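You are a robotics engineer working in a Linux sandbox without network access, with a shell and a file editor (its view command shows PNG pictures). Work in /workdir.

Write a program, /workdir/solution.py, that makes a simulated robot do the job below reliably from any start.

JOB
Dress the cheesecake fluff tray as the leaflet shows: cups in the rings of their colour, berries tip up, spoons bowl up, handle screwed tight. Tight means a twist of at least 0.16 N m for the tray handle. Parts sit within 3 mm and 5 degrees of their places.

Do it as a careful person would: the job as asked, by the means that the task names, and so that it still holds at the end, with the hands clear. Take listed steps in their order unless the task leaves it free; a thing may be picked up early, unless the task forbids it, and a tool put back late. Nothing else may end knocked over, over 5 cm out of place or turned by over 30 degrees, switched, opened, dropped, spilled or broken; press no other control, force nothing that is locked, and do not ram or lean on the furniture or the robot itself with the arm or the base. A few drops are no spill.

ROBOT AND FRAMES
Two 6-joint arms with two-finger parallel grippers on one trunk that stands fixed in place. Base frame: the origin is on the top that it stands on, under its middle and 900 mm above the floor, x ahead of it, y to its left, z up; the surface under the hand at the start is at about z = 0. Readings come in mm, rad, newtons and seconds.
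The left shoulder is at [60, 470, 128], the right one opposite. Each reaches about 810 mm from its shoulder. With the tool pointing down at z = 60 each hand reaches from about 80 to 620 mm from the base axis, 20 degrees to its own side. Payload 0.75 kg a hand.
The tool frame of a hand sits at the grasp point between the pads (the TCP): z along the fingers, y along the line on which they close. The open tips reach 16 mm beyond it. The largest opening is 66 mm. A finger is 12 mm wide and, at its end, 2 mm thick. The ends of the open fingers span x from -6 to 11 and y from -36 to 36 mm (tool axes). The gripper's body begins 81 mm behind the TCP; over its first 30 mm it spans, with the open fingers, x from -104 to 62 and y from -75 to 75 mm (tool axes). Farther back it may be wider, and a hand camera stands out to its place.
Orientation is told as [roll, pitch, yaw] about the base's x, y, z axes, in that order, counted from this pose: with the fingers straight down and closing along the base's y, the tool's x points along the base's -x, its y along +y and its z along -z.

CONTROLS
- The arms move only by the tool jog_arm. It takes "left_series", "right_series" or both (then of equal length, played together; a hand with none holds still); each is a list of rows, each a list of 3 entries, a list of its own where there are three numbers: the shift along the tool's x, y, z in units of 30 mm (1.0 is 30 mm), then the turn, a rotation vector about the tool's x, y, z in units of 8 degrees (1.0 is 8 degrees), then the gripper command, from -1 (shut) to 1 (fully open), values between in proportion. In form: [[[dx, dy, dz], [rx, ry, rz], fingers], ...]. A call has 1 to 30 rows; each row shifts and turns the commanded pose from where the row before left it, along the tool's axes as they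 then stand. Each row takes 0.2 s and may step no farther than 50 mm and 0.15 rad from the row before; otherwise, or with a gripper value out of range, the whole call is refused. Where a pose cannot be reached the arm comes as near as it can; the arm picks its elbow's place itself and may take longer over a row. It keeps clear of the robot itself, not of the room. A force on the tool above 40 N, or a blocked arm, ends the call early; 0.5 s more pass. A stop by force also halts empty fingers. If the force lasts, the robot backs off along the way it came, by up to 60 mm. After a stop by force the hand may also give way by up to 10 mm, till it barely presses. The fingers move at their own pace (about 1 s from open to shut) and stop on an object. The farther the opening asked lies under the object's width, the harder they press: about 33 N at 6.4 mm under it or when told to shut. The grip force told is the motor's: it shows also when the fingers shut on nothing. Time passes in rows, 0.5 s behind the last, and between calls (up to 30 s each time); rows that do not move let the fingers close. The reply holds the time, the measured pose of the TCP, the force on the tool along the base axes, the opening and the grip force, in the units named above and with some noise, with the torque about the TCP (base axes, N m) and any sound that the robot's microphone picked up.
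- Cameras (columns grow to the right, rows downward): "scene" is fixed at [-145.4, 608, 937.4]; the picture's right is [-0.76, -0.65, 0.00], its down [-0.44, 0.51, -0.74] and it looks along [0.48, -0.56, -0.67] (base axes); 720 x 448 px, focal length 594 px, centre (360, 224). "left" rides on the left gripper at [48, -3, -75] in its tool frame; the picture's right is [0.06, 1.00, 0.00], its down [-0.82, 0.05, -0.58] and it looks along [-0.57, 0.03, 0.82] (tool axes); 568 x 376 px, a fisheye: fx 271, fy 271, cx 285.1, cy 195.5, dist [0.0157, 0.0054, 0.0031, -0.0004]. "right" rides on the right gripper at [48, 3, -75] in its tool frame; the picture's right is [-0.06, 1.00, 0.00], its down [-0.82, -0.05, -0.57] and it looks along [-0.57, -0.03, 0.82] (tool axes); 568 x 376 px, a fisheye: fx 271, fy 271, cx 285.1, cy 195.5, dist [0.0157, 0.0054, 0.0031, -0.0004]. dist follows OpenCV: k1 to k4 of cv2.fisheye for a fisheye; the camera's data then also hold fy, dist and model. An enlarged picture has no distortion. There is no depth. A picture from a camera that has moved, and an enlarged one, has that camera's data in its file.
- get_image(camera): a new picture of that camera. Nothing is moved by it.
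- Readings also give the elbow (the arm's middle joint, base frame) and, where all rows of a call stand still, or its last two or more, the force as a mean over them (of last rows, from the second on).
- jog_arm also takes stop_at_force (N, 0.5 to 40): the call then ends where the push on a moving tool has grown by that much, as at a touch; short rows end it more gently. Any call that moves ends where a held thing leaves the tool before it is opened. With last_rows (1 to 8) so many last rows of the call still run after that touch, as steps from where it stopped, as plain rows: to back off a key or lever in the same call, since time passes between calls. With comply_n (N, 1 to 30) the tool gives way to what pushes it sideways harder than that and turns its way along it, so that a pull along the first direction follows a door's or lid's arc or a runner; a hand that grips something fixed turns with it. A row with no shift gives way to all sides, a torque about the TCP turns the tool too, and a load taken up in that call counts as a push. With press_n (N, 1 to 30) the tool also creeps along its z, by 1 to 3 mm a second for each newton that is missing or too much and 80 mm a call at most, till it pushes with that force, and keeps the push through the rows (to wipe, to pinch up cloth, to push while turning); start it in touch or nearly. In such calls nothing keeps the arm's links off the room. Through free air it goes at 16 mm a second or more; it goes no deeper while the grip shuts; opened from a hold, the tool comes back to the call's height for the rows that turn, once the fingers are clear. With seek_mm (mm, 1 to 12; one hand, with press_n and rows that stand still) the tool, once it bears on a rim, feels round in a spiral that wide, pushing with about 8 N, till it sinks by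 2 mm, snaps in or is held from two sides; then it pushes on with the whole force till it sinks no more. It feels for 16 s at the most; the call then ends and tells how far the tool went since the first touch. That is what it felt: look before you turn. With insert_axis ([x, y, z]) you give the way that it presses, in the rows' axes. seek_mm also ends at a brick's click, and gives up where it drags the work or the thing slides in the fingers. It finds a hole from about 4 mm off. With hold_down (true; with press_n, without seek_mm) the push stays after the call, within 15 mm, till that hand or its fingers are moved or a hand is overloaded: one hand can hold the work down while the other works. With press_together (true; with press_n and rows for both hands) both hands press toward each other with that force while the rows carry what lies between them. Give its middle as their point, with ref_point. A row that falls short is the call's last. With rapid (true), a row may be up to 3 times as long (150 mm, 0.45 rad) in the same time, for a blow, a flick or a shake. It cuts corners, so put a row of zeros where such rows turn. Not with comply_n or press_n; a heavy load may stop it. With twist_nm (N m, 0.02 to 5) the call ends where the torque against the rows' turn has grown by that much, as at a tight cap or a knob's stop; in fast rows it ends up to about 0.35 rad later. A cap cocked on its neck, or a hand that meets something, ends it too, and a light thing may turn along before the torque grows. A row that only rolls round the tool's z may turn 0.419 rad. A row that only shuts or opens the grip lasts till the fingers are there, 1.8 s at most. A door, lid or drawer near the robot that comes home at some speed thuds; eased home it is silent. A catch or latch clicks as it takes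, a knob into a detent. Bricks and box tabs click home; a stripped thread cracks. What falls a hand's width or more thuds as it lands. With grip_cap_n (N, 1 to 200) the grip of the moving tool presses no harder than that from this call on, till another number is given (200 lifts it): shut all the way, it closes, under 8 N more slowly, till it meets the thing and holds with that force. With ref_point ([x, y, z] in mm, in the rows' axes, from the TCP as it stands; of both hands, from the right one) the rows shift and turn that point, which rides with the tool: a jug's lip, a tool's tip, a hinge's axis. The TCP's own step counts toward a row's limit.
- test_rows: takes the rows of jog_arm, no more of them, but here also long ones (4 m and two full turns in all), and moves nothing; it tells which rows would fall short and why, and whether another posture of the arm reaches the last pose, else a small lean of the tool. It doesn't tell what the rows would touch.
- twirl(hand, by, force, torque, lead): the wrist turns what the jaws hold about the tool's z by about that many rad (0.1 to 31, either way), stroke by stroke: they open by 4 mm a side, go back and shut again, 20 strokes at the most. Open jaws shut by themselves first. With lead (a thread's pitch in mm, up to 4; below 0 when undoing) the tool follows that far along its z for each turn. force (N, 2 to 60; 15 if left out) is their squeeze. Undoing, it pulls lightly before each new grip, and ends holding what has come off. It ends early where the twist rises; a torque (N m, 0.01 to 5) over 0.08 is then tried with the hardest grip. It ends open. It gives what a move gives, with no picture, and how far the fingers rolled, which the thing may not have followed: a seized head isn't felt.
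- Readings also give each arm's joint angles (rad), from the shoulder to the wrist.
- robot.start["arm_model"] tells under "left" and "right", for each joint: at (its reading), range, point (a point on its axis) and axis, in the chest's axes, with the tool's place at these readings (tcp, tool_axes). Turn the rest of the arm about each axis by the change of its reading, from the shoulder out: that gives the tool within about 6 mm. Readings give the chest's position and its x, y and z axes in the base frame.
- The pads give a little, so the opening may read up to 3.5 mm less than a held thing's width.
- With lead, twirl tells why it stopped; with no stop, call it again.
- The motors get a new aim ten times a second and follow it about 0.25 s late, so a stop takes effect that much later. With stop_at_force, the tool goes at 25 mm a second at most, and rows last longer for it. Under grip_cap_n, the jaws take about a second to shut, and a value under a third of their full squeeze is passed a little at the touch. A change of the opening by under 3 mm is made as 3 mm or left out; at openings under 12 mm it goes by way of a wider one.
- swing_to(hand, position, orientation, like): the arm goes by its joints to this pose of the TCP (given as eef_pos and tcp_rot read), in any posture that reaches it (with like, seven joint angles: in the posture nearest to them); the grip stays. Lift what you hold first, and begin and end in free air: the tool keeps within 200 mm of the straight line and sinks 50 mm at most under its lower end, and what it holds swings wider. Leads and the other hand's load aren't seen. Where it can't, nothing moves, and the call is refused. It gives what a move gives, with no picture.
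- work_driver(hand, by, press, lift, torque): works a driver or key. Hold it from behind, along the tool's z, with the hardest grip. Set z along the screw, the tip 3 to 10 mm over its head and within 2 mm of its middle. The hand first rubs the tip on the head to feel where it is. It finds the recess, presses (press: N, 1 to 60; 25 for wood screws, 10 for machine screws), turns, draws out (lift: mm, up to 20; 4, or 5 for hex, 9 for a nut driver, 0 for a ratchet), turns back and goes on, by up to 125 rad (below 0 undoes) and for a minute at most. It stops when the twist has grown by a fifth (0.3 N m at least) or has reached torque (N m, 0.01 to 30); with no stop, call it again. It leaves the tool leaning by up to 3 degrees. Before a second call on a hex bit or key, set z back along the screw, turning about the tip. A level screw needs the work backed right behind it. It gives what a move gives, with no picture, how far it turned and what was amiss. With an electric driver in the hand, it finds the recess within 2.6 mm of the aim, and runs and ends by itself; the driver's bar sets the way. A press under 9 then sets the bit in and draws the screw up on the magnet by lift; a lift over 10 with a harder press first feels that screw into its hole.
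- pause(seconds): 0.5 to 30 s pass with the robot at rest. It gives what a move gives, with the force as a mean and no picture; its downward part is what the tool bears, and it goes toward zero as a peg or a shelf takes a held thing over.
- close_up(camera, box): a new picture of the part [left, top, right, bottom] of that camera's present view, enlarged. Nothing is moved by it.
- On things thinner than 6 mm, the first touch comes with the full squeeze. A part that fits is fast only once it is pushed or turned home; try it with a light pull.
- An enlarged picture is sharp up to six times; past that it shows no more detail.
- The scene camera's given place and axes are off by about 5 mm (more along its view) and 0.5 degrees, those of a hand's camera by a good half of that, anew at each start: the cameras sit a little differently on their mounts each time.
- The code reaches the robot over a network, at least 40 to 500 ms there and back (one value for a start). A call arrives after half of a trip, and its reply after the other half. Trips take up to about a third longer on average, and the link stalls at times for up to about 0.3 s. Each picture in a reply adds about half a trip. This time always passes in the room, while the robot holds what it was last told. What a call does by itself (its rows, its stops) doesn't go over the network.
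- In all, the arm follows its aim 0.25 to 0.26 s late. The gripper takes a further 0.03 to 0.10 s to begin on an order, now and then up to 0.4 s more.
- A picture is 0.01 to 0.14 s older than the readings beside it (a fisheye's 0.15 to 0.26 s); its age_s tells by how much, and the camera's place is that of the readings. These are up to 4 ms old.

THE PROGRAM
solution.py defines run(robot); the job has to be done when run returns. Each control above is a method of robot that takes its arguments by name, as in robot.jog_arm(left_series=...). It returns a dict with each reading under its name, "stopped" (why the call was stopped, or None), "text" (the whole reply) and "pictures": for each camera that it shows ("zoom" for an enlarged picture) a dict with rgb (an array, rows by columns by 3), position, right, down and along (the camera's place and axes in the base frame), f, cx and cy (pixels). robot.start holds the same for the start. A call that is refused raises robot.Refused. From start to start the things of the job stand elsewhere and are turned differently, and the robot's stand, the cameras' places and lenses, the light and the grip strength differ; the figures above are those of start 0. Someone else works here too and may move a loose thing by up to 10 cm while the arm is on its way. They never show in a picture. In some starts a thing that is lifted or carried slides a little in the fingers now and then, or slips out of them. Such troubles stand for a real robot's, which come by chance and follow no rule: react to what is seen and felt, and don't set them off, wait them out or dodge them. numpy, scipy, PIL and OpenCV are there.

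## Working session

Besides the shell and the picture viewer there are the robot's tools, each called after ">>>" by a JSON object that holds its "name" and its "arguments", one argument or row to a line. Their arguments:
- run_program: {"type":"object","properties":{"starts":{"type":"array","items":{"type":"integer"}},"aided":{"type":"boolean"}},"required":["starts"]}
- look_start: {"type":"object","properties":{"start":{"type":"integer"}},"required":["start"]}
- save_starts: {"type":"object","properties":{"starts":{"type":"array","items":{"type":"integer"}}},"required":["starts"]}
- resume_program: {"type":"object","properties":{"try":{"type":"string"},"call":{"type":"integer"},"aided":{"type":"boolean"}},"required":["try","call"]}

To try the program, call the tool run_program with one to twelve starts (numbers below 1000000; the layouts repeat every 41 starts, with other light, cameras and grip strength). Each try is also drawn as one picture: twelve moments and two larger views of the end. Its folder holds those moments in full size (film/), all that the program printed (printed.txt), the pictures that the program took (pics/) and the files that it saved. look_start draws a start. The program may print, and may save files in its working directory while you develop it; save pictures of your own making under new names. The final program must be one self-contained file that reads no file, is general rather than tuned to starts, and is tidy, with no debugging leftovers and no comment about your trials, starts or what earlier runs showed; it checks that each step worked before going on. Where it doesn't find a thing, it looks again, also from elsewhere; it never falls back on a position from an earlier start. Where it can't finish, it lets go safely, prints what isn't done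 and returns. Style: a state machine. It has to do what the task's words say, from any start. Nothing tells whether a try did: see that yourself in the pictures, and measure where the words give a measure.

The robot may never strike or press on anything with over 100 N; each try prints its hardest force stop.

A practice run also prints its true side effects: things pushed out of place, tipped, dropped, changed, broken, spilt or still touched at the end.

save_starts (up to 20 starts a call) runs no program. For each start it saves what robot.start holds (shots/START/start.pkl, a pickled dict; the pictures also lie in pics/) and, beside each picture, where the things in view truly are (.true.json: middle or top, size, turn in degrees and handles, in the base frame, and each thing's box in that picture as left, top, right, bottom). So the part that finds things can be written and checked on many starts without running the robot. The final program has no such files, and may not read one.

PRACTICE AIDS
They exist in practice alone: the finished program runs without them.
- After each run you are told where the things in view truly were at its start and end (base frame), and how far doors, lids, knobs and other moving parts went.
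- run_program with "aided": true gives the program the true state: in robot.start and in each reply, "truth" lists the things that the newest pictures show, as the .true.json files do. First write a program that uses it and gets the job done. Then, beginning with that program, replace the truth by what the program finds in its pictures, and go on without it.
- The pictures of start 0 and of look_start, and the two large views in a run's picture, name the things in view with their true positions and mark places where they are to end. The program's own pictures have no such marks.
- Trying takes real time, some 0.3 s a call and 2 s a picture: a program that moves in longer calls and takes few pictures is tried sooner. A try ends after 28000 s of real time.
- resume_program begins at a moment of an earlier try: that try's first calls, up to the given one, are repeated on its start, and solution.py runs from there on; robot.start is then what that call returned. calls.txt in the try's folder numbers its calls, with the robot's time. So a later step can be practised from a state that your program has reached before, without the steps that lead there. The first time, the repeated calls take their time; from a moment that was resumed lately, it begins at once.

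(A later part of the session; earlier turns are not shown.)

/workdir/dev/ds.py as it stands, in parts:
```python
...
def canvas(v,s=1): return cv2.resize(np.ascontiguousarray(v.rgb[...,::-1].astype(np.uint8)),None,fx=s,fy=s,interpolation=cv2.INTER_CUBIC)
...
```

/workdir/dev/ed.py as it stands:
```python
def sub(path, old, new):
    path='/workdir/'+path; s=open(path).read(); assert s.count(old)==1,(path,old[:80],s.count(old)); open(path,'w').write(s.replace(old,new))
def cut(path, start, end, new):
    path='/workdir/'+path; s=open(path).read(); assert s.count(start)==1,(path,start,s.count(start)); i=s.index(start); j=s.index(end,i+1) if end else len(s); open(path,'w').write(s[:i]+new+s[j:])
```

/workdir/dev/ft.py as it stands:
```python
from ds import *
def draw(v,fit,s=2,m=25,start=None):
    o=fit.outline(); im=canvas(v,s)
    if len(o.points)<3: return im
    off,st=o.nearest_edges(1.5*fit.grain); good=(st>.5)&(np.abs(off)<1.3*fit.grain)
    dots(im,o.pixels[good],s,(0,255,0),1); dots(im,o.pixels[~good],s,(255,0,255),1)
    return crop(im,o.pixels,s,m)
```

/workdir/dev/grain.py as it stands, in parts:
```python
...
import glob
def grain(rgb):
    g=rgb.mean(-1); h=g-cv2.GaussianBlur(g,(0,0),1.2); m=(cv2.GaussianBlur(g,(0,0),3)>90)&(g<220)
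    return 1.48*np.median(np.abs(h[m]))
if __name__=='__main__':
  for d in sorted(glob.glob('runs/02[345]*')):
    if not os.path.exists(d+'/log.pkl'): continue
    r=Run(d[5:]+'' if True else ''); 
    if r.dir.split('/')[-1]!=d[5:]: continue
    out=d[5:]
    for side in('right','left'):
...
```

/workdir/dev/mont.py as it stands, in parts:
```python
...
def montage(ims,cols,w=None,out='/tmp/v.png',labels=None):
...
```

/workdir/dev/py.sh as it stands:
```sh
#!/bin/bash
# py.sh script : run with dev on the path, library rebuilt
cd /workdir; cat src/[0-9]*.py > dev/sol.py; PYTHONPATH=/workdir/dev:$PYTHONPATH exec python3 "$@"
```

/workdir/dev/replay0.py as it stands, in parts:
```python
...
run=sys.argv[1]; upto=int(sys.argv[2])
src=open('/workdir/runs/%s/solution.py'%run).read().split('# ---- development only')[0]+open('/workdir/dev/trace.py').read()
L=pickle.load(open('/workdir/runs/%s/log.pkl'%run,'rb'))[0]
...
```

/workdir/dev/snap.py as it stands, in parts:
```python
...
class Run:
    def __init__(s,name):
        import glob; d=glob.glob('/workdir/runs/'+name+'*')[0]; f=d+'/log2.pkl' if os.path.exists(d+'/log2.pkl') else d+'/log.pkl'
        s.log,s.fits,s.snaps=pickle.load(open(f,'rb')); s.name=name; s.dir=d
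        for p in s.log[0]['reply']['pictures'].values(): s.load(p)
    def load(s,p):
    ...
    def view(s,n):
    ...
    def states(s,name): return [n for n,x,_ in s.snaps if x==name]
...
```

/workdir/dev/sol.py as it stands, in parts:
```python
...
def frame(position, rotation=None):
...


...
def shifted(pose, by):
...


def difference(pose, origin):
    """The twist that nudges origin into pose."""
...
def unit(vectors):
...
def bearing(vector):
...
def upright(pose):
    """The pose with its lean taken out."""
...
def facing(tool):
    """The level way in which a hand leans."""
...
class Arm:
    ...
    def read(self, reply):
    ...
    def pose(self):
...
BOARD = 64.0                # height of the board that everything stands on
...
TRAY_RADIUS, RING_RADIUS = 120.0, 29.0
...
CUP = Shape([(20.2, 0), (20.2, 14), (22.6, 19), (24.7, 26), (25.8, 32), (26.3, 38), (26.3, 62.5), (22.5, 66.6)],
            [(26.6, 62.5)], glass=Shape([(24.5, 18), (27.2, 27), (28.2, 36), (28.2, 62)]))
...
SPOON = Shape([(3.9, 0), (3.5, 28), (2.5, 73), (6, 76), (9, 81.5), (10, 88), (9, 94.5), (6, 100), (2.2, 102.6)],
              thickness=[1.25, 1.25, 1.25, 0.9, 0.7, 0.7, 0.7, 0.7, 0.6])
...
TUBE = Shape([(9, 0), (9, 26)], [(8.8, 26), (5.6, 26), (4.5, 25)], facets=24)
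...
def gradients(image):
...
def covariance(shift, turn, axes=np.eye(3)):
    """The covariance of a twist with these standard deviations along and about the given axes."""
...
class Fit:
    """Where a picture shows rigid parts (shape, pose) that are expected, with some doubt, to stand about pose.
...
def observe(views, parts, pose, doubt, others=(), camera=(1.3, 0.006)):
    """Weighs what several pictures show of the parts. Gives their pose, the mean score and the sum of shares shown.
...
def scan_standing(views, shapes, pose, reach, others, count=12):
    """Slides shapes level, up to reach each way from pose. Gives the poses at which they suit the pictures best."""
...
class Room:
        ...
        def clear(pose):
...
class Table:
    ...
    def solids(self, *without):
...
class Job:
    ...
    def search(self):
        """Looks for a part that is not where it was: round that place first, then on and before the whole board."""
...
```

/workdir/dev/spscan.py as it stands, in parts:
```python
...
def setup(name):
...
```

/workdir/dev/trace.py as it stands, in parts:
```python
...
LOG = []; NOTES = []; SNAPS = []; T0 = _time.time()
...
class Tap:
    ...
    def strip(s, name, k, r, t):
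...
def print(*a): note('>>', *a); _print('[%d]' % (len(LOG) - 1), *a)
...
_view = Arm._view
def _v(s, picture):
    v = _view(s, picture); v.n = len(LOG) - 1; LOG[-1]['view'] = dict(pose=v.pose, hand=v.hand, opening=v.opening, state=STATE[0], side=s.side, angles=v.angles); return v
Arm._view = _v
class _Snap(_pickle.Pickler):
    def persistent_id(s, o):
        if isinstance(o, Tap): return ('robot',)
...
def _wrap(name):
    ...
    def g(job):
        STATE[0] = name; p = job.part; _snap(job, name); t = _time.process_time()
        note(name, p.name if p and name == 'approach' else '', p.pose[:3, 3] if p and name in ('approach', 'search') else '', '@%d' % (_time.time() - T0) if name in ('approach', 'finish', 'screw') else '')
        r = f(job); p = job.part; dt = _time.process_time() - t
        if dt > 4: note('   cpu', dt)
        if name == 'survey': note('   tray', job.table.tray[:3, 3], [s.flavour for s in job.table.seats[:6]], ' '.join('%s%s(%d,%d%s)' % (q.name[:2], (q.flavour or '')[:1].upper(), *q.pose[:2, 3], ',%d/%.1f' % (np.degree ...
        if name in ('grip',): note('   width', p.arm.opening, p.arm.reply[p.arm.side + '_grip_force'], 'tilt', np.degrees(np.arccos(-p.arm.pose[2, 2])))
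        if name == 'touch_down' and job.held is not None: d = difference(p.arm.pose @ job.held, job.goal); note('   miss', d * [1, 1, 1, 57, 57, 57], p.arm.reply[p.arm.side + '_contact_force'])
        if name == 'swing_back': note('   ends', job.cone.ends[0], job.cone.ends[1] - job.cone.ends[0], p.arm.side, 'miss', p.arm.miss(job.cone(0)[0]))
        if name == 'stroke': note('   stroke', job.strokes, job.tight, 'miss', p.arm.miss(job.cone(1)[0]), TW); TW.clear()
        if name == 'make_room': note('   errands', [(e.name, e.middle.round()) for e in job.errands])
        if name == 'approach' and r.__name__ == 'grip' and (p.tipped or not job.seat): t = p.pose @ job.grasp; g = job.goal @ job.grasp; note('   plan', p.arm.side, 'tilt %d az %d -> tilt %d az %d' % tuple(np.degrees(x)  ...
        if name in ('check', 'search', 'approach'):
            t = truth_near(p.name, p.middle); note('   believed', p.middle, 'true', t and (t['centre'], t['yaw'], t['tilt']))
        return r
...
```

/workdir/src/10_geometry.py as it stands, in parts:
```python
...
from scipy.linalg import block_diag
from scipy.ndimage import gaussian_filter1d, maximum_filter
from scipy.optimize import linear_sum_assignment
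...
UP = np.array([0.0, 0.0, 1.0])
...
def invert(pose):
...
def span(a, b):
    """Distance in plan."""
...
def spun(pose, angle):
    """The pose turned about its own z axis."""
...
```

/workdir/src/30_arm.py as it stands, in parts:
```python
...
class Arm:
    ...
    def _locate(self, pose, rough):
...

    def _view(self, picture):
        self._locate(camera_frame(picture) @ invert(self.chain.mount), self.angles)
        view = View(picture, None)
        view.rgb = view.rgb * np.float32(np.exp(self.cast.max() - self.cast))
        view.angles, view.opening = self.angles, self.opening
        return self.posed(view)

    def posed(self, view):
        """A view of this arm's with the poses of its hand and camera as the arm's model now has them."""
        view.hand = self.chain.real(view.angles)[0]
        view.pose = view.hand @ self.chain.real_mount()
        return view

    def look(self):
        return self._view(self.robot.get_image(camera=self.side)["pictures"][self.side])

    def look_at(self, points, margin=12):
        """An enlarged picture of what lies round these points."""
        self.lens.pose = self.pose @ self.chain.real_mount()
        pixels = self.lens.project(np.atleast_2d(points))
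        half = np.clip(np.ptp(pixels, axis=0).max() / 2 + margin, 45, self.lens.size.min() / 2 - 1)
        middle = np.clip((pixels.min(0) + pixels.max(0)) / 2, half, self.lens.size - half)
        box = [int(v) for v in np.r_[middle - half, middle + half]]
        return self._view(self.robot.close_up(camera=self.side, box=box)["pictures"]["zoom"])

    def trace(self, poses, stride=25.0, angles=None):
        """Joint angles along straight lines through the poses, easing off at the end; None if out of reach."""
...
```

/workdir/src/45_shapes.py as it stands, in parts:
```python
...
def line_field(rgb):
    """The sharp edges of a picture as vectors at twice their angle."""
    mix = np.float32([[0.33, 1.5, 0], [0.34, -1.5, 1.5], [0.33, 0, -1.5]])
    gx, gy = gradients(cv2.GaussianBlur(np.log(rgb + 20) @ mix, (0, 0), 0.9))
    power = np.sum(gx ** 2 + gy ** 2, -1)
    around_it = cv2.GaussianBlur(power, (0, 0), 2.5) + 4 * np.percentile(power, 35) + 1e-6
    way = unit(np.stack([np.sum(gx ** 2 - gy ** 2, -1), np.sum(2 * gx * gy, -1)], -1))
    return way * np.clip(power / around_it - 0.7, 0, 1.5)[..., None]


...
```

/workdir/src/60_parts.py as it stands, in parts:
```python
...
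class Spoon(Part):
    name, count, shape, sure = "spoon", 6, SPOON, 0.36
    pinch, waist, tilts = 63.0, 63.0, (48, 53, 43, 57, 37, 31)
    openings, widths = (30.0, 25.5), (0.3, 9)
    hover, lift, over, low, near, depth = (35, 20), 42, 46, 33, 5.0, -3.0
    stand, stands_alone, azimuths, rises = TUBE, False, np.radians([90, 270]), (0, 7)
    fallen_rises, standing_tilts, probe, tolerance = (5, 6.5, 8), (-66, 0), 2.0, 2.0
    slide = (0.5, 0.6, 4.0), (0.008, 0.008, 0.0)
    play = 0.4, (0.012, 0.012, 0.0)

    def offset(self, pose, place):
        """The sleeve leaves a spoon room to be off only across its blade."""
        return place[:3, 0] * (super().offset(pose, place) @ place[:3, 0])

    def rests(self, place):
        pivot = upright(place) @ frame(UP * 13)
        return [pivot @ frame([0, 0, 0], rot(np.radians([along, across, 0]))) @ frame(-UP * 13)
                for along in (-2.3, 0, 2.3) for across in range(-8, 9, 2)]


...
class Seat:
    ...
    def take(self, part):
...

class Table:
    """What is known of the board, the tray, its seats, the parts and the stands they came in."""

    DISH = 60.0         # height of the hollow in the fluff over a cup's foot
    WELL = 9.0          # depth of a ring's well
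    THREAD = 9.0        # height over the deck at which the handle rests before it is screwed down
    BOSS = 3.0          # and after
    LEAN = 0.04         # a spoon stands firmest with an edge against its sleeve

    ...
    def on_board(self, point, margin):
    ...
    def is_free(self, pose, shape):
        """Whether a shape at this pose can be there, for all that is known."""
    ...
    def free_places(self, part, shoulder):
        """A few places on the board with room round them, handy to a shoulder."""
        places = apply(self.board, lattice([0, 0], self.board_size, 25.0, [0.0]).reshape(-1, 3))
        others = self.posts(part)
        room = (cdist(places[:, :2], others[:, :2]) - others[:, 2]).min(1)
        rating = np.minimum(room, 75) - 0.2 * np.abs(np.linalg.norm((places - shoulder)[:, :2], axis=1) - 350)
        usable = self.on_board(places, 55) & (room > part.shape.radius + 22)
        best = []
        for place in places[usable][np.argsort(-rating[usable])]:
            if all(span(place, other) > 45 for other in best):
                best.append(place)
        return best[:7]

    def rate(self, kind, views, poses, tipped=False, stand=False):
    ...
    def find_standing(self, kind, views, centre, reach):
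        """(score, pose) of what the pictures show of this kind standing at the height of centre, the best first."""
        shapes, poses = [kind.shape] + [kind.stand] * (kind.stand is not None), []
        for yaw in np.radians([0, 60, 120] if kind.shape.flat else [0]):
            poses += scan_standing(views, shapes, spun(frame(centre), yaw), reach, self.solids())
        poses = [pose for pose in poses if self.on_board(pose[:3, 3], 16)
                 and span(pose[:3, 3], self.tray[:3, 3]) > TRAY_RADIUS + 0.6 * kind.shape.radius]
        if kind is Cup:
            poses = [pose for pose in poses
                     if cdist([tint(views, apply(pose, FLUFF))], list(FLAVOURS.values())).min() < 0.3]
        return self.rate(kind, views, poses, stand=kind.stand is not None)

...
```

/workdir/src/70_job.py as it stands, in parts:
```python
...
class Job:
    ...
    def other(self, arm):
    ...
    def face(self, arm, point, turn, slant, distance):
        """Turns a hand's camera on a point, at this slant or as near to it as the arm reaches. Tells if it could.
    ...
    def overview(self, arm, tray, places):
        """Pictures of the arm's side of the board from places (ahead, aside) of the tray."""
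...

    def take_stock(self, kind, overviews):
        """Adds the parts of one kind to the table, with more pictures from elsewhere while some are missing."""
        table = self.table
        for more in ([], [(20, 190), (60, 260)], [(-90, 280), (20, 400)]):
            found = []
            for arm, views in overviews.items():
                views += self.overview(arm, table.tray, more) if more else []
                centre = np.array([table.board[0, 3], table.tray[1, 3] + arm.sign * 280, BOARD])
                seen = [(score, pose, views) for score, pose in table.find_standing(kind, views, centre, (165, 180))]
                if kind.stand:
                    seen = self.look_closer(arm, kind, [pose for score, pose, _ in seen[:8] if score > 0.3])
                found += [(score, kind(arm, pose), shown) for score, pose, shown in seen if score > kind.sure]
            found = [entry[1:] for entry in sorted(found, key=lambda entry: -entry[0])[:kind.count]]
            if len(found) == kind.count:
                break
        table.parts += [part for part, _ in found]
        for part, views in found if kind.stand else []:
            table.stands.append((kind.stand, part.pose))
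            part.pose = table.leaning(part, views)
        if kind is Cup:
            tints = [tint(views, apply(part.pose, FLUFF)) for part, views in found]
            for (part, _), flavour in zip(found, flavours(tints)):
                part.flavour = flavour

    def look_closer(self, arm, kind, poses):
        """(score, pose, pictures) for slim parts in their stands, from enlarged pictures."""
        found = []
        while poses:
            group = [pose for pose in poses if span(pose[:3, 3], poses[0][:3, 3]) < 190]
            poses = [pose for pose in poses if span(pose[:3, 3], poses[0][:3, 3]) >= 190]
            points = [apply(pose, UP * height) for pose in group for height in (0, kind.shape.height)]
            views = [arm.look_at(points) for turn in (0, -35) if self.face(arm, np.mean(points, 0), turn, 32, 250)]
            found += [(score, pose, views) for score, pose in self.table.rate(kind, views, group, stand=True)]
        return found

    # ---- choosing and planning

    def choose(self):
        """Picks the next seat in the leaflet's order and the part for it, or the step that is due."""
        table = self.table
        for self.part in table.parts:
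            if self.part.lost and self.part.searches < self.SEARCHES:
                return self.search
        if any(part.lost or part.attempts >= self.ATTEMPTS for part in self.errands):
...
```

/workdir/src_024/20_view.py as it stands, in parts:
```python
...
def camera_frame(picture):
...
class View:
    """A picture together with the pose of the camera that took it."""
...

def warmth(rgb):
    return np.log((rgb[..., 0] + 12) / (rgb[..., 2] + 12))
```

```bash
cd /workdir; cat > dev/lf.py <<'EOF'
from spscan import *
def make(cs,cw,ls=0.9,floor=4):
    def line_field(rgb):
        mix = np.float32([[0.33, cw, 0], [0.34, -cw, cw], [0.33, 0, -cw]])
        m=np.log(rgb + 20) @ mix
        m=np.dstack([cv2.GaussianBlur(m[...,0],(0,0),ls),cv2.GaussianBlur(np.ascontiguousarray(m[...,1:]),(0,0),cs)])
        gx, gy = gradients(m)
        power = np.sum(gx ** 2 + gy ** 2, -1)
        around_it = cv2.GaussianBlur(power, (0, 0), 2.5) + floor * np.percentile(power, 35) + 1e-6
        way = unit(np.stack([np.sum(gx ** 2 - gy ** 2, -1), np.sum(2 * gx * gy, -1)], -1))
        return way * np.clip(power / around_it - 0.7, 0, 1.5)[..., None]
    return line_field
D=covariance([3,3,.5],[.005,.005,0.1])
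cases=[]
for name in ['025_start21','025_start14']:
    r,job,t,over,close,T=setup(name); cases.append((name,over[:3],close[:2],T[:4],t.solids()))
rng=np.random.default_rng(0)
CU=[]
for name in ['025_start15','025_start14']:
    r=Run(name); L=[]
    for n in r.states('grip')[:6]:
        j=r.job(n,'grip')
        if j.part.name=='cup' and r.log[n]['name']=='get_image': L.append((r.view(n),j.part.pose,j.table.solids(j.part)))
    CU.append(L)
for cs,cw,ls in [(0.9,1.5,.9),(1.5,1.5,.9),(0.9,0.7,.9),(1.3,1.0,.9),(2,1.5,.9),(1.3,.7,.9),(1.5,1.0,1.1)]:
    sol.line_field=make(cs,cw,ls); out='%.1f %.1f %.1f'%(cs,cw,ls)
    for name,over,close,T,O in cases:
        for V in (over,close):
            for v in V: v.fields.clear()
            def sc(c): p=frame([*c,BOARD]); return observe(V,[(SPOON,p),(TUBE,p)],p,D,O)[1]
            out+=' | %.2f %.2f'%(np.mean([sc(c) for c in T]),np.mean([sc(c+d) for c in T[:3] for d in ([-22,0],[0,17])]))
    for L in CU:
        for v,_,_ in L: v.fields.clear()
        f=lambda d: np.mean([Fit(v,[(CUP,shifted(p,d))],shifted(p,d),covariance([2.5,2.5,1.3],[.01,.01,0]),O).score for v,p,O in L])
        out+=' || %.2f %.2f'%(f(np.zeros(3)),f(np.array([20.,20,0])))
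    print(out)
EOF
bash dev/py.sh dev/lf.py
```

```text
0.9 1.5 0.9 | 0.29 0.09 | 0.39 0.16 | 0.40 0.14 | 0.51 0.18 || 0.55 0.07 || 0.61 0.08
1.5 1.5 0.9 | 0.32 0.10 | 0.43 0.17 | 0.41 0.15 | 0.51 0.19 || 0.56 0.08 || 0.61 0.09
0.9 0.7 0.9 | 0.32 0.10 | 0.43 0.18 | 0.41 0.15 | 0.51 0.20 || 0.52 0.07 || 0.60 0.10
1.3 1.0 0.9 | 0.33 0.10 | 0.43 0.18 | 0.41 0.15 | 0.51 0.20 || 0.54 0.08 || 0.61 0.10
2.0 1.5 0.9 | 0.32 0.10 | 0.44 0.19 | 0.41 0.15 | 0.51 0.20 || 0.55 0.08 || 0.61 0.10
1.3 0.7 0.9 | 0.33 0.11 | 0.43 0.18 | 0.41 0.15 | 0.51 0.20 || 0.53 0.09 || 0.60 0.10
1.5 1.0 1.1 | 0.31 0.10 | 0.43 0.18 | 0.40 0.15 | 0.50 0.19 || 0.53 0.08 || 0.59 0.10
```

```bash
cd /workdir; cat > /tmp/t.py <<'EOF'
from snap import *
from grain import grain
for name in ['025_start14','025_start15','025_start20','025_start21','025_start17','025_start7']:
    r=Run(name); out=[]
    last=None
    for n,e in enumerate(r.log):
        if e['name']=='jog_arm': last=None
        if e['name']=='get_image':
            if last is not None and len(out)<3:
                a,b=r.view(last).rgb,r.view(n).rgb; m=(a.mean(-1)>90)&(a.max(-1)<230); d=(a-b)[m]
                out.append('%s g%.1f sd %s corr %.2f'%(e['view']['side'],grain(a),(d.std(0)/1.414).round(1),np.corrcoef(d.T)[0,1]))
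            last=n
    print(name,out)
EOF
bash dev/py.sh /tmp/t.py; grep -n ">>" runs/025_start20/notes.txt | cut -c1-120 | head -40
```

```text
025_start14 []
025_start15 []
025_start20 ['right g2.2 sd [2.5 2.4 2.4] corr 0.86', 'right g2.1 sd [2.5 2.4 2.5] corr 0.83']
025_start21 ['left g2.1 sd [4.1 4.  3.9] corr 0.94', 'left g1.8 sd [5.1 4.9 4.8] corr 0.96']
025_start17 []
025_start7 []
178:457 >> The spoon sits 2.9 mm off.
228:517 >> The spoon sits 6.5 mm off.
253:545 >> The spoon sits 3.8 mm off.
303:599 >> The spoon sits 5.5 mm off.
378:693 >> The spoon sits 6.2 mm off.
413:736 >> In carry: TEST drop at [346.2 -64.4 188. ].
501:875 >> In lower: the berry does not go into its seat.
766:1213 >> The berry sits 2.8 mm off.
821:1267 >> In carry: TEST drop at [ 227.5 -327.   101.7].
946:1431 >> The berry sits 2.0 mm off.
995:1469 >> Not done: spoon.
1003:1511 >> wall 3628 cpu 536 {'start': (1, 0), 'jog_arm': (935, 2134), 'get_image': (312, 382), 'close_up': (264, 341)
```

```bash
cd /workdir; awk '$1>=426 && $1<=600' runs/025_start20/notes.txt | grep -v "roll\|believed" | cut -c1-150 | head -90
```

```text
426    fit 14 0.59/0.45 [ 0.   0.1  0.2 -0.2 -0.1  0.1]
426    judge cu [396.  30.] 0.57 [ 0.1 -0.2 -0.5] 0.7 true (394.0, 30.0, 107.0, 0)
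426    judge cu [327.  70.] 0.54 [-1.   0.4 -0.5] 0.8 true (325.0, 70.0, 107.0, 0)
426    judge cu [258.  31.] 0.63 [ 0.1  0.1 -1.1] 0.3 true (256.0, 30.0, 107.0, 0)
426    judge cu [257. -49.] 0.59 [-0.5 -0.5 -1.2] 1.7 true (256.0, -51.0, 107.0, 0)
426    judge cu [326. -90.] 0.54 [ 0.4 -0.5 -0.4] 0.5 true (326.0, -91.0, 107.0, 0)
426    judge cu [396. -50.] 0.59 [ 0.4 -0.8 -0.5] 0.7 true (394.0, -51.0, 107.0, 0)
426    cpu 6.37
426 glance   
428 approach spoon [ 435.1 -365.6   64.1] @1317
431    fit 2 0.44/1.00 [ 0.   1.2  1.1  0.1  0.  -0. ]
431 grip   
435    width 1.6 30.2 tilt 46.56
435 carry   
437    fit 1 0.67/0.83 [-0.4  0.  -3.   0.1  0.6  0. ]
438    fit 9 0.57/0.07 [ 0.9 -0.7  1.1 -0.1  0.2 -0. ]
439    fit 1 0.76/0.29 [-0.6 -0.2 -0.   0.   0.   0. ]
441    fit 1 0.66/0.83 [ 0.1  0.1 -0.2  0.1  0.2 -0. ]
442    fit 9 0.51/0.18 [ 0.5 -1.   1.2 -0.2  0.  -0.1]
443    fit 1 0.65/0.46 [-0.5 -0.2 -0.   0.  -0.  -0. ]
443 lower   
447 touch_down   
452    miss [-0.6  0.9 -1.8  0.7 -0.1  0.3] [-2.3, -2.5, 0.6]
452 release   
454 check   
456    fit 9 0.59/0.32 [-0.  -0.   0.6 -0.5  0.1  0.1]
457    fit 1 0.00/0.00 [0. 0. 0. 0. 0. 0.]
457    fit 1 0.50/0.66 [-0.3 -0.   0.1  0.  -0.1 -0. ]
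457 >> The spoon sits 2.9 mm off.
457    judge sp [380.  80.] 0.50 [-2.9  1.5 -0.1] 4.7 true (374.0, 80.0, 134.0, 3)
457 approach spoon [379.5  80.   82.5] @1390
462    fit 9 0.45/0.82 [-0.1  0.1  0.8  0.1 -0.1  0.2]
463    fit 1 0.71/0.79 [ 0.   0.2 -0.1  0.  -0.  -0. ]
463 grip   
466    width 1.6 30.0 tilt 50.52
466 carry   
468    fit 1 0.62/0.83 [-0.1  0.   2.  -0.  -0.1  0. ]
469    fit 9 0.47/0.44 [ 0.1 -1.4 -0.1  0.2  0.2  0.2]
470    fit 1 0.89/0.29 [-0.2  0.8 -0.1 -0.  -0.  -0. ]
472    fit 1 0.62/0.81 [ 0.   0.1 -0.1  0.  -0.1 -0. ]
473    fit 9 0.44/0.53 [-0.2 -0.8  0.5  0.3  0.1  0.2]
474    fit 1 0.70/0.56 [ 0.   0.6 -0.2  0.   0.   0. ]
474 lower   
477 touch_down   
479    miss [ 0.8 -0.9  2.3 -0.4 -0.4  0.3] [-0.6, 2.2, 5.5]
479 release   
481 check   
483    fit 9 0.46/0.83 [-0.3 -0.2  0.7  0.1 -0.1  0.2]
484    fit 1 0.77/0.79 [ 0.2  0.2 -0.2  0.   0.   0. ]
484    fit 1 0.42/0.98 [ 0.3 -0.   0.3 -0.   0.3  0. ]
484    judge sp [380.  80.] 0.42 [-0.9 -1.5  0.1] 2.9 true (376.0, 81.0, 134.0, 2)
484 glance   
487 approach spoon [ 435.3 -331.6   64.2] @1461
489    fit 2 0.49/0.91 [0.  0.6 1.1 0.2 0.4 0. ]
489 grip   
492    width 1.6 29.7 tilt 46.6
492 carry   
494    fit 1 0.66/0.84 [-0.7 -0.  -2.1  0.   0.5  0. ]
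495    fit 9 0.59/0.11 [ 1.  -0.6  1.   0.   0.5 -0. ]
496    fit 1 0.75/0.44 [-0.9 -0.3 -0.1  0.  -0.   0. ]
498    fit 1 0.65/0.83 [ 0.1  0.1 -0.6  0.1  0.3  0. ]
499    fit 9 0.50/0.16 [ 0.2 -1.5  1.7 -0.   0.4 -0. ]
500    fit 1 0.61/0.40 [-0.1 -0.6 -0.1  0.   0.   0. ]
500 lower   
506 touch_down   
512    miss [-0.1  1.3  0.1  1.  -0.1  0.3] [-1.9, -2.3, 0.0]
512 release   
514 check   
516    fit 9 0.52/0.29 [ 0.2 -0.7  1.2 -0.2  0.5 -0.2]
517    fit 1 0.00/0.00 [0. 0. 0. 0. 0. 0.]
517    fit 1 0.47/0.63 [-0.1  0.   0.3  0.2 -1.3 -0. ]
517 >> The spoon sits 6.5 mm off.
517    judge sp [276.  81.] 0.47 [-6.5 -1.6 -0.4] 9.6 true (268.0, 80.0, 133.0, 9)
517 approach spoon [275.5  80.6  82.5] @1535
521    fit 9 0.49/0.85 [ 0.3  1.   0.9 -0.   0.2  0.1]
522    fit 1 0.75/0.79 [ 0.   0.4 -0.2  0.   0.  -0. ]
522 grip   
526    width 1.6 30.4 tilt 50.49
526 carry   
528    fit 1 0.57/0.85 [ 0.2  0.1 -6.7  0.1  0.  -0. ]
529    fit 9 0.44/0.40 [0.1 0.3 1.9 0.2 0.2 0. ]
530    fit 1 0.87/0.17 [-0.4  1.6 -0.1 -0.  -0.  -0. ]
532    fit 1 0.63/0.81 [-0.3 -0.1  8.5 -0.1 -0.3 -0. ]
533    fit 9 0.42/0.47 [0.2 0.6 1.4 0.2 0.2 0. ]
534    fit 1 0.81/0.40 [-0.2  1.2 -0.1 -0.  -0.  -0. ]
534 lower   
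538 touch_down   
540    miss [ 1.3 -1.8  1.3 -0.4 -0.2  0.9] [0.3, 1.6, 5.7]
540 release   
542 check   
```

```bash
cd /workdir; cat > dev/spstat.py <<'EOF'
from snap import *
import glob,re
rows=[]
for d in sorted(glob.glob('runs/%s*'%(sys.argv[1] if len(sys.argv)>1 else '02[345]'))):
    if not os.path.exists(d+'/log.pkl'): continue
    r=Run(d[5:]); 
    if r.dir!='/workdir/'+d: r.dir='/workdir/'+d; r.log,r.fits,r.snaps=pickle.load(open(d+'/log.pkl','rb'))
    notes=open(d+'/notes.txt').read().split('\n') if os.path.exists(d+'/notes.txt') else []
    for n in r.states('release'):
        try: j=r.job(n,'release')
        except Exception as e: continue
        if j.part.name!='spoon': continue
        J=[l for l in notes if l and int(l.split()[0])>n and 'judge sp' in l]
        if not J or int(J[0].split()[0])>n+12: continue
        m=re.search(r'\] (\S+) \[(.*?)\] (\S+) true (.*)',J[0]); off=np.array(m.group(2).split(),float); tl=m.group(4).strip('()').split(',')[-1]
        a=j.part.arm; now=a.pose@j.held; g=j.goal; dd=difference(now,g); R=upright(g)[:3,:3]
        F=np.array(a.reply[a.side+'_contact_force'])
        rows.append((d[5:],n,j.table.seats.index(j.seat)-6,j.part.attempts,round(np.degrees(bearing(R[:,0]))),round(np.degrees(bearing(facing(a.pose)))),*(dd[:3]@R),*(np.degrees(dd[3:])@R),*(F@R),j.seat.bias@R[:,0],off@R[:,0],float(m.group(3)),float(tl) if tl!='None' else -1))
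pickle.dump(rows,open('/tmp/sp.pkl','wb'))
A=np.array([x[2:] for x in rows],float); bad=(np.abs(A[:,14])>2)|(A[:,15]>4.2)
print(len(A),'bad',bad.sum(),'first tries',(A[:,1]==1).sum(),'bad',(bad&(A[:,1]==1)).sum())
for s in range(6): k=A[:,0]==s; print('sleeve',s,k.sum(),bad[k].sum())
print('true tilts',np.bincount(A[:,16].astype(int)+1))
print('run n sleeve try xaxis facing | miss x y z | rot x y z | F | bias off lean true')
for x,b in zip(rows,bad):
    if b: print('%s %d s%d t%d %d %d | %.1f %.1f %.1f | %.1f %.1f %.1f | %.0f %.0f %.0f | %.1f %.1f %.1f %d'%x)
np.set_printoptions(precision=2); print('good mean',A[~bad].mean(0)[4:],'\nsd',A[~bad].std(0)[4:])
EOF
bash dev/py.sh dev/spstat.py
```

```text
131 bad 17 first tries 88 bad 13
sleeve 0 26 3
sleeve 1 23 5
sleeve 2 21 3
sleeve 3 20 1
sleeve 4 20 2
sleeve 5 21 3
true tilts [ 0 11 14 46 45  3  2  4  1  1  4]
run n sleeve try xaxis facing | miss x y z | rot x y z | F | bias off lean true
023_start10 397 s4 t3 0 89 | 1.2 0.1 1.1 | 0.1 -0.9 -0.5 | 2 -3 8 | 0.0 -4.6 7.7 5
023_start6 561 s0 t1 -11 79 | 0.2 2.0 5.7 | 2.0 0.2 -0.3 | 3 3 11 | 0.0 -2.7 5.0 6
023_start6 677 s2 t1 -11 79 | -0.0 0.2 -0.2 | 0.9 0.4 -0.1 | 1 5 3 | 0.0 -5.0 8.1 6
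023_start7 252 s1 t1 0 89 | 1.9 3.0 4.9 | 1.0 -0.6 -0.7 | -3 -8 5 | 0.0 -3.9 6.3 4
023_start7 283 s1 t2 0 -90 | 1.8 -2.4 1.2 | -0.4 -0.5 0.2 | -1 3 6 | -0.5 2.1 3.7 3
024_start12 323 s2 t1 0 91 | 1.0 1.5 0.3 | 0.9 -0.8 0.3 | 1 2 5 | 0.0 -6.0 8.4 9
024_start2 319 s2 t1 0 90 | 0.2 1.7 0.5 | 1.0 0.6 -0.8 | -0 -1 8 | 0.0 -5.8 9.0 9
024_start3 396 s3 t1 0 91 | 0.7 0.6 0.1 | 0.8 -0.2 -0.3 | -1 0 2 | 0.0 -4.1 6.1 6
024_start4 247 s5 t1 0 90 | 2.0 2.2 0.8 | 1.1 -0.0 -0.0 | -3 -2 4 | 0.0 2.7 3.5 3
024_start4 313 s1 t2 0 90 | 0.5 0.3 -0.7 | 0.3 0.1 -0.0 | -1 -2 4 | 0.0 -2.4 3.2 1
025_start14 225 s0 t1 0 90 | 0.8 0.7 0.9 | 0.8 0.7 0.1 | -1 -3 2 | 0.0 -5.2 7.8 7
025_start14 324 s5 t1 0 90 | 0.9 0.6 -0.8 | 0.8 -0.7 0.1 | -2 -2 4 | 0.0 -3.4 5.8 5
025_start20 452 s0 t1 0 90 | -0.6 0.9 -1.8 | 0.7 -0.1 0.3 | -2 -3 1 | 0.0 -2.9 4.7 3
025_start20 512 s1 t1 0 90 | -0.1 1.3 0.1 | 1.0 -0.1 0.3 | -2 -2 -0 | 0.0 -6.5 9.6 9
025_start20 540 s1 t2 0 -89 | 1.3 -1.8 1.3 | -0.4 -0.2 0.9 | 0 2 6 | -0.5 3.8 5.8 6
025_start20 594 s5 t1 0 90 | 0.0 0.7 -2.3 | 0.3 0.7 0.1 | -3 -1 1 | 0.0 -5.5 8.8 8
025_start20 688 s4 t1 0 90 | -0.4 1.5 -1.2 | 1.2 0.0 -0.0 | 2 2 4 | 0.0 -6.2 9.3 9
good mean [ 0.76  0.84  0.93  0.62 -0.19 -0.1   0.01 -0.89  5.42 -0.07 -0.24  2.12  2.1 ] 
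sd [0.73 1.14 1.74 0.65 0.49 0.4  2.11 2.64 1.8  0.23 0.54 0.8  0.96]
```

```bash
cd /workdir; cat > /tmp/e1.py <<'EOF'
from ed import *
sub('src/45_shapes.py','''    gx, gy = gradients(cv2.GaussianBlur(np.log(rgb + 20) @ mix, (0, 0), 0.9))
''','''    layers = cv2.split(np.log(rgb + 20) @ mix)
    gx, gy = gradients(cv2.merge([cv2.GaussianBlur(*pair) for pair in zip(layers, [(0, 0)] * 3, (0.9, 1.5, 1.5))]))
''')
sub('src/45_shapes.py','''    gx, gy = gradients(cv2.merge([cv2.GaussianBlur(*pair) for pair in zip(layers, [(0, 0)] * 3, (0.9, 1.5, 1.5))]))
''','''    gx, gy = gradients(cv2.merge([gaussian_filter(layer, blur) for layer, blur in zip(layers, (0.9, 1.5, 1.5))]))
''')
sub('src/10_geometry.py','import gaussian_filter1d,','import gaussian_filter, gaussian_filter1d,')
sub('src/20_view.py','''def warmth(rgb):''','''def grain(rgb):
    """The noise in a picture's well-lit parts, in grey levels."""
    grey = np.mean(rgb, -1, dtype=np.float32)
    smooth = cv2.GaussianBlur(grey, (0, 0), 1.2)
    lit = (smooth > 90) & (smooth < 220)
    return 1.48 * np.median(np.abs(grey - smooth)[lit]) if lit.any() else 0.0


def warmth(rgb):''')
cut('src/30_arm.py','    def _view(self, picture):','    def posed(self, view):','''    def _view(self, take):
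        """The view that a call gives; a grainy picture is averaged with one or two more."""
        pictures = [take()]
        pictures += [take() for level in (2.0, 2.6) if grain(pictures[0]["rgb"]) > level]
        self._locate(camera_frame(pictures[-1]) @ invert(self.chain.mount), self.angles)
        view = View(pictures[-1], None)
        view.rgb = np.float32(np.mean([one["rgb"] for one in pictures], 0) * np.exp(self.cast.max() - self.cast))
        view.angles, view.opening = self.angles, self.opening
        return self.posed(view)

''')
sub('src/30_arm.py','self._view(self.robot.get_image(','self._view(lambda: self.robot.get_image(')
sub('src/30_arm.py','self._view(self.robot.close_up(','self._view(lambda: self.robot.close_up(')
sub('src/60_parts.py','''        best = []
        for score, pose in sorted(found, key=lambda entry: -entry[0]):
            if all(span(pose[:3, 3], other[:3, 3]) > 1.7 * kind.shape.radius for _, other in best):
                best.append((score, pose))
        return best
''','''        return distinct(found, kind)
''')
sub('src/60_parts.py','''class Table:''','''def distinct(found, kind):
    """Of entries (score, pose, ...) for a kind of part, the best at each place, the best first."""
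    best = []
    for entry in sorted(found, key=lambda entry: -entry[0]):
        if all(span(entry[1][:3, 3], other[1][:3, 3]) > 1.7 * kind.shape.radius for other in best):
            best.append(entry)
    return best


class Table:''')
cut('src/60_parts.py','''        shapes, poses = [kind.shape] + [kind.stand] * (kind.stand''','''        poses = [pose for pose in poses if self.on_board(pose[:3, 3], 16)''','''        poses = scan_standing(views, [kind.stand or kind.shape], frame(centre), reach, self.solids(), 40)
''')
sub('src/60_parts.py','''                 and span(pose[:3, 3], self.tray[:3, 3]) > TRAY_RADIUS + 0.6 * kind.shape.radius]
''','''                 and span(pose[:3, 3], self.tray[:3, 3]) > TRAY_RADIUS + 0.6 * kind.shape.radius
                 and self.is_free(pose, kind.shape)][:12]
        poses = [spun(pose, yaw) for pose in poses for yaw in np.radians([0, 60, 120] if kind.shape.flat else [0])]
''')
cut('src/70_job.py','    def take_stock(self, kind, overviews):','        table.parts += [part for part, _ in found]','''    def take_stock(self, kind, overviews):
        """Adds the parts of one kind to the table, with more pictures from elsewhere while some are missing."""
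        table, found = self.table, []
        for more in ([], [(20, 190), (60, 260)], [(-90, 280), (20, 400)]):
            for arm, views in overviews.items():
                views += self.overview(arm, table.tray, more) if more else []
                centre = np.array([table.board[0, 3], table.tray[1, 3] + arm.sign * 280, BOARD])
                seen = [(score, pose, views) for score, pose in table.find_standing(kind, views, centre, (165, 180))]
                if kind.stand:
                    seen = self.look_closer(arm, kind, [pose for score, pose, _ in seen if score > 0.24])
                found += [(*entry, arm) for entry in seen if entry[0] > kind.sure]
            found = distinct(found, kind)[:kind.count]
            if len(found) == kind.count:
                break
        found = [(kind(arm, pose), views) for _, pose, views, arm in found]
''')
cut('src/70_job.py','    def look_closer(self, arm, kind, poses):','    # ---- choosing and planning','''    def look_closer(self, arm, kind, poses):
        """(score, pose, pictures) for slim parts in their stands round these poses, from enlarged pictures."""
        found = []
        while poses:
            group = np.array([pose[:3, 3] for pose in poses if span(pose[:3, 3], poses[0][:3, 3]) < 190])
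            poses = [pose for pose in poses if span(pose[:3, 3], poses[0][:3, 3]) >= 190]
            middle, points = np.median(group, 0), np.vstack([group, group + UP * kind.shape.height])
            views = [arm.look_at(points, 30) for turn in (0, -35) if self.face(arm, points.mean(0), turn, 32, 250)]
            found += [(score, pose, views) for score, pose in self.table.find_standing(kind, views, middle, 180)]
        return found

''')
sub('src/60_parts.py','"spoon", 6, SPOON, 0.36','"spoon", 6, SPOON, 0.34')
sub('dev/trace.py','''def _v(s, picture):
    v = _view(s, picture); v.n = len(LOG) - 1; LOG''','''def _v(s, picture):
    v = _view(s, picture); v.n = len(LOG) - 1
    p = list(LOG[-1]['reply']['pictures'].values())[0]; at, shape = p['rgb']
    with open('rgb.bin', 'r+b') as f: f.seek(at); f.write(np.clip(v.rgb + .5, 0, 255).astype(np.uint8).tobytes())
    LOG''')
EOF
bash dev/p.sh /tmp/e1.py; cat dev/ed.py | head -20
cat > /tmp/t.py <<'EOF'
from spscan import *
for name in '025_start21 025_start20 025_start14 025_start7 025_start15'.split():
    r,job,t,over,close,T=setup(name); T[:,1]=-194-34*np.arange(6)+50*(name[9:] in('21','7'))
    centre=np.array([t.board[0,3],t.tray[1,3]-280,BOARD]); t0=time.time()
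    f=t.find_standing(Spoon,over[:3],centre,(165,180))
    fm=lambda f:' '.join('%s%.2f%s'%('*' if cdist([p[:2,3]],T).min()<7 else '',s,'(%d)'%np.degrees(bearing(p[:3,0])) if s>.3 else '') for s,p in f[:9])
    print(name,'%.1f'%(time.time()-t0),fm(f)); t0=time.time()
    if name=='025_start20': close=[job.arms[0].posed(r.view(n)) for n in (55,57)]
    f=t.find_standing(Spoon,close[:2],np.r_[T.mean(0),BOARD],180); print('    close','%.1f'%(time.time()-t0),fm(f))
EOF
bash dev/py.sh /tmp/t.py
```

```text
def sub(path, old, new):
    path='/workdir/'+path; s=open(path).read(); assert s.count(old)==1,(path,old[:80],s.count(old)); open(path,'w').write(s.replace(old,new))
def cut(path, start, end, new):
    path='/workdir/'+path; s=open(path).read(); assert s.count(start)==1,(path,start,s.count(start)); i=s.index(start); j=s.index(end,i+1) if end else len(s); open(path,'w').write(s[:i]+new+s[j:])
025_start21 9.1 *0.35(-9) *0.34(9) *0.28 *0.27 *0.26 0.18 0.16 0.15 0.00
    close 3.7 *0.45(5) *0.44(3) *0.44(7) 0.25 0.17 0.13
025_start20 8.0 *0.35(5) *0.33(0) *0.32(0) *0.31(2) *0.29 *0.27 0.17 0.15
    close 5.2 *0.54(-7) *0.46(3) *0.44(-8) *0.44(12) 0.25 0.20 0.20 0.17 0.17
025_start14 10.5 *0.44(-4) *0.40(-1) *0.40(-5) *0.40(-4) *0.38(-2) *0.33(-3) 0.27 0.26 0.19
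    close 5.6 *0.55(-4) *0.54(0) *0.53(0) *0.50(-3) *0.49(-7) *0.46(-3) 0.24 0.23 0.22
025_start7 10.1 0.48(6) 0.47(6) 0.47(-5) 0.42(5) 0.41(0) *0.40(-6) 0.32(121) 0.30(62) 0.25
    close 5.0 *0.60(-6) *0.59(-1) 0.55(1) *0.55(0) *0.54(-9) *0.52(-4) 0.29 0.25 0.25
025_start15 9.2 *0.44(5) *0.43(8) *0.41(-3) *0.38(-2) *0.36(2) *0.33(4) 0.28 0.15 0.14
    close 4.3 *0.59(3) *0.56(-1) *0.53(0) *0.53(0) *0.50(-7) *0.48(-11) 0.26 0.24
```

```bash
cd /workdir; for s in 17 18; do n=$(grep -n "TEST drop" runs/025_start$s/notes.txt | tail -1 | cut -d: -f1); echo "== $s"; tail -n +$n runs/025_start$s/notes.txt | grep -v "roll\|  fit\|judge\|cpu\|believed" | cut -c1-150 | head -42; done
```

```text
== 17
979 >> In carry: TEST drop at [315.1 -25.1 134.5].
979 recover   
981 inspect   
1006 >> The spoon sits 5.2 mm off.
1006 search  [298.1 -82.6 134.5] 
1020    candidates 0.60(308,-16,93|92) 0.40(483,-198,73|87) 0.38(410,125,156|92) 0.34(478,-338,82|92)
1034    examine [290.8 -84.7  90. ] 93 -> (False, array([290.8, -84.5,  88.1]), 94, -104)
1034 approach spoon [ 271.2 -100.8   82.5] @2482
1040 grip   
1044    width 1.4 32.9 tilt 45.57
1044 carry   
1053 lower   
1057 touch_down   
1059    miss [ 0.7  1.9  1.9  0.9  0.4 -0.1] [-1.5, -3.3, 5.4]
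1059 release   
1061 check   
1064 approach handle [307.9 -15.7  92.4] @2529
1064 make_room   
1064    errands []
1064 inspect   
1089 >> The spoon sits 4.0 mm off.
1089    lie [390.2  28.  146.6] 72@166 r0.67 c0.35 n73
1089 >> The berry is not where it should be.
1089 search  [393.4  27.3 133. ] 
1102    lie [391.3  28.2 147.2] 0@0 r1.21 c0.90 n216
1102    lie [268.3  28.9 145. ] 0@0 r1.04 c1.29 n50
1102    lie [379.4 125.3  68. ] 0@0 r0.00 c0.00 n0
1102    lie [476.2 182.9 131.2] 84@160 r0.53 c1.41 n36
1102    lie [476.  182.8 131.3] 84@160 r0.52 c1.37 n36
1102    candidates 0.89(390,27,133|4) 0.41(487,179,130|84) 0.05(379,125,55|0)
1116    lie [392.   28.7 147.1] 0@0 r1.63 c0.61 n216
1116    examine [391.6  28.1 149.6] 5 -> (False, array([393.8,  28.4, 149. ]), 0, 0)
1116 approach spoon [377.4  78.1  82.5] @2637
1122 grip   
1125    width 1.3 32.9 tilt 50.07
1125 carry   
1133 lower   
1136 touch_down   
1138    miss [ 1.2 -1.1  2.  -0.4 -0.7 -0.8] [-1.0, 1.2, 3.5]
1138 release   
1140 check   
1143 inspect   
== 18
787 >> In carry: TEST drop at [315.5 -24.7 132.8].
787 recover   
789 inspect   
814 search  [298.9 -82.4 132.8] 
828    candidates 0.64(327,-30,94|93) 0.34(161,-138,17|92) 0.31(165,146,14|89) 0.30(169,32,10|86)
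842    examine [277.6 -80.1  90.2] 93 -> (False, array([277.7, -79.8,  87.8]), 93, -135)
842 approach handle [327.9 -29.7  91.6] @1918
842 make_room   
842    errands []
842 finish   @1921
843 >> Not done: handle, tightening the handle.
843 EPILOGUE cocoa
856    lie [395.6  26.7 148.5] 0@0 r1.49 c0.66 n216
856 EPILOGUE vanilla
```

```bash
cd /workdir; ls runs/025_start17 runs/025_start17/film; python3 - <<'EOF'
import cv2,glob,numpy as np
ims=[]
for s in (17,18,15):
    f=sorted(glob.glob('/workdir/runs/025_start%d/film/*'%s))[-1]; im=cv2.imread(f); print(f,im.shape); ims.append(cv2.resize(im,(600,int(600*im.shape[0]/im.shape[1]))))
cv2.imwrite('/tmp/v.png',np.hstack(ims))
EOF
```

```text
runs/025_start17:
calls.txt
film
film.png
log.pkl
notes.txt
pics
printed.txt
solution.py

runs/025_start17/film:
00_0s.png
01_41s.png
02_124s.png
03_177s.png
04_306s.png
05_429s.png
06_674s.png
07_928s.png
08_1144s.png
09_1343s.png
10_1656s.png
11_1926s.png
/workdir/runs/025_start17/film/11_1926s.png (400, 640, 3)
/workdir/runs/025_start18/film/11_1374s.png (400, 640, 3)
/workdir/runs/025_start15/film/11_2105s.png (400, 640, 3)
```

View /tmp/v.png

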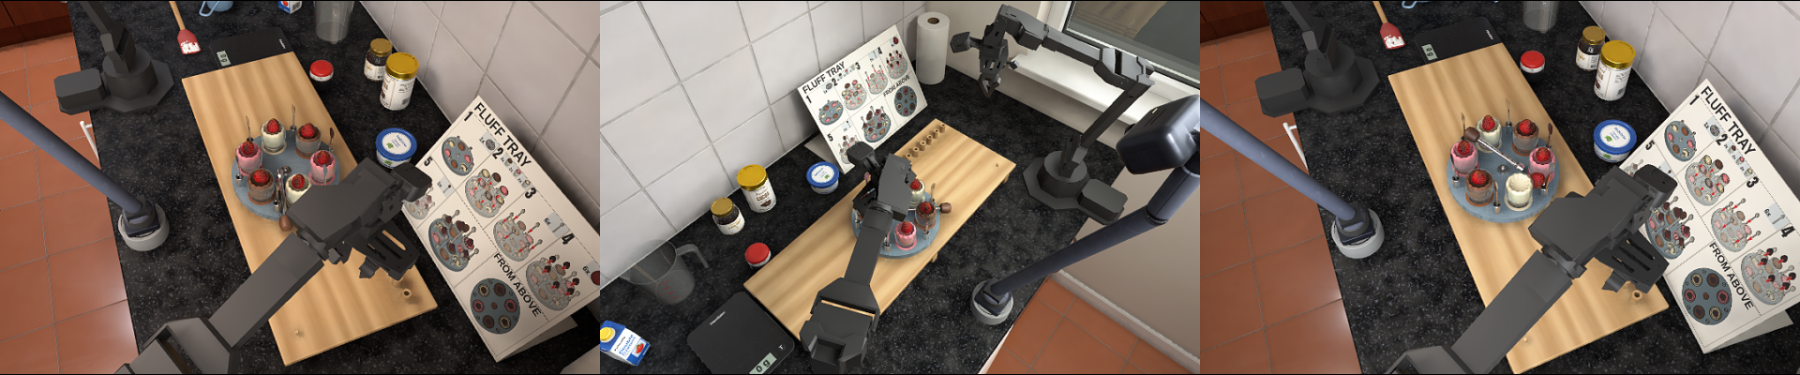

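```bash
cd /workdir; cat > /tmp/t.py <<'EOF'
from snap import *
r=Run('025_start17'); N=[n for n,e in enumerate(r.log) if 1006<n<=1034 and 'view' in e]
ims=[canvas(r.view(n),1.0) for n in [N[1],N[4]]+N[6:12]]
montage(ims,4,w=400,labels=['']*len(ims)); import shutil; shutil.copy('/tmp/v.png','/tmp/v2.png')
EOF
cp /tmp/v.png /tmp/v1.png; bash dev/py.sh /tmp/t.py; cp /tmp/v1.png /tmp/v.png; grep -h "TEST drop\|do not hold\|left the tool\|the .* arm was" runs/02*/notes.txt | grep -v TEST | cut -c1-140 | head -30
```

```text
361 >> In carry: the right arm was stopped in row 16 (right hand): the held thing left the tool; the commanded pose is now the measured one.
440 >> In grip: the right arm was stopped in row 5 (right hand): the held thing left the tool; the commanded pose is now the measured one.
108 >> In carry: the left arm was stopped in row 8 (left hand): the held thing left the tool; the commanded pose is now the measured one.
676 >> In carry: the right arm was stopped in row 5 (right hand): the held thing left the tool; the commanded pose is now the measured one.
699 >> In carry: the right arm was stopped in row 1 (right hand): the held thing left the tool; the commanded pose is now the measured one.
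561 >> In carry: the right arm was stopped in row 7 (right hand): the held thing left the tool; the commanded pose is now the measured one.
936 >> In grip: the right arm was stopped in row 5 (right hand): the held thing left the tool; the commanded pose is now the measured one.
460 >> In carry: the right arm was stopped in row 16 (right hand): the held thing left the tool; the commanded pose is now the measured one.
433 >> In grip: the right arm was stopped in row 5 (right hand): the held thing left the tool; the commanded pose is now the measured one.
877 >> In screw: the right arm was stopped in row 24 (right hand): the held thing left the tool; the commanded pose is now the measured one.
610 >> In carry: the right arm was stopped in row 4 (right hand): the held thing left the tool; the commanded pose is now the measured one.
145 >> In carry: the left arm was stopped in row 6 (left hand): the held thing left the tool; the commanded pose is now the measured one.
864 >> In search: the right arm was short of its aim.
93 >> In carry: the left arm was stopped in row 8 (left hand): the held thing left the tool; the commanded pose is now the measured one.
157 >> In carry: the left arm was stopped in row 7 (left hand): the held thing left the tool; the commanded pose is now the measured one.
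482 >> In carry: the right arm was stopped in row 12 (right hand): the held thing left the tool; the commanded pose is now the measured one.
```

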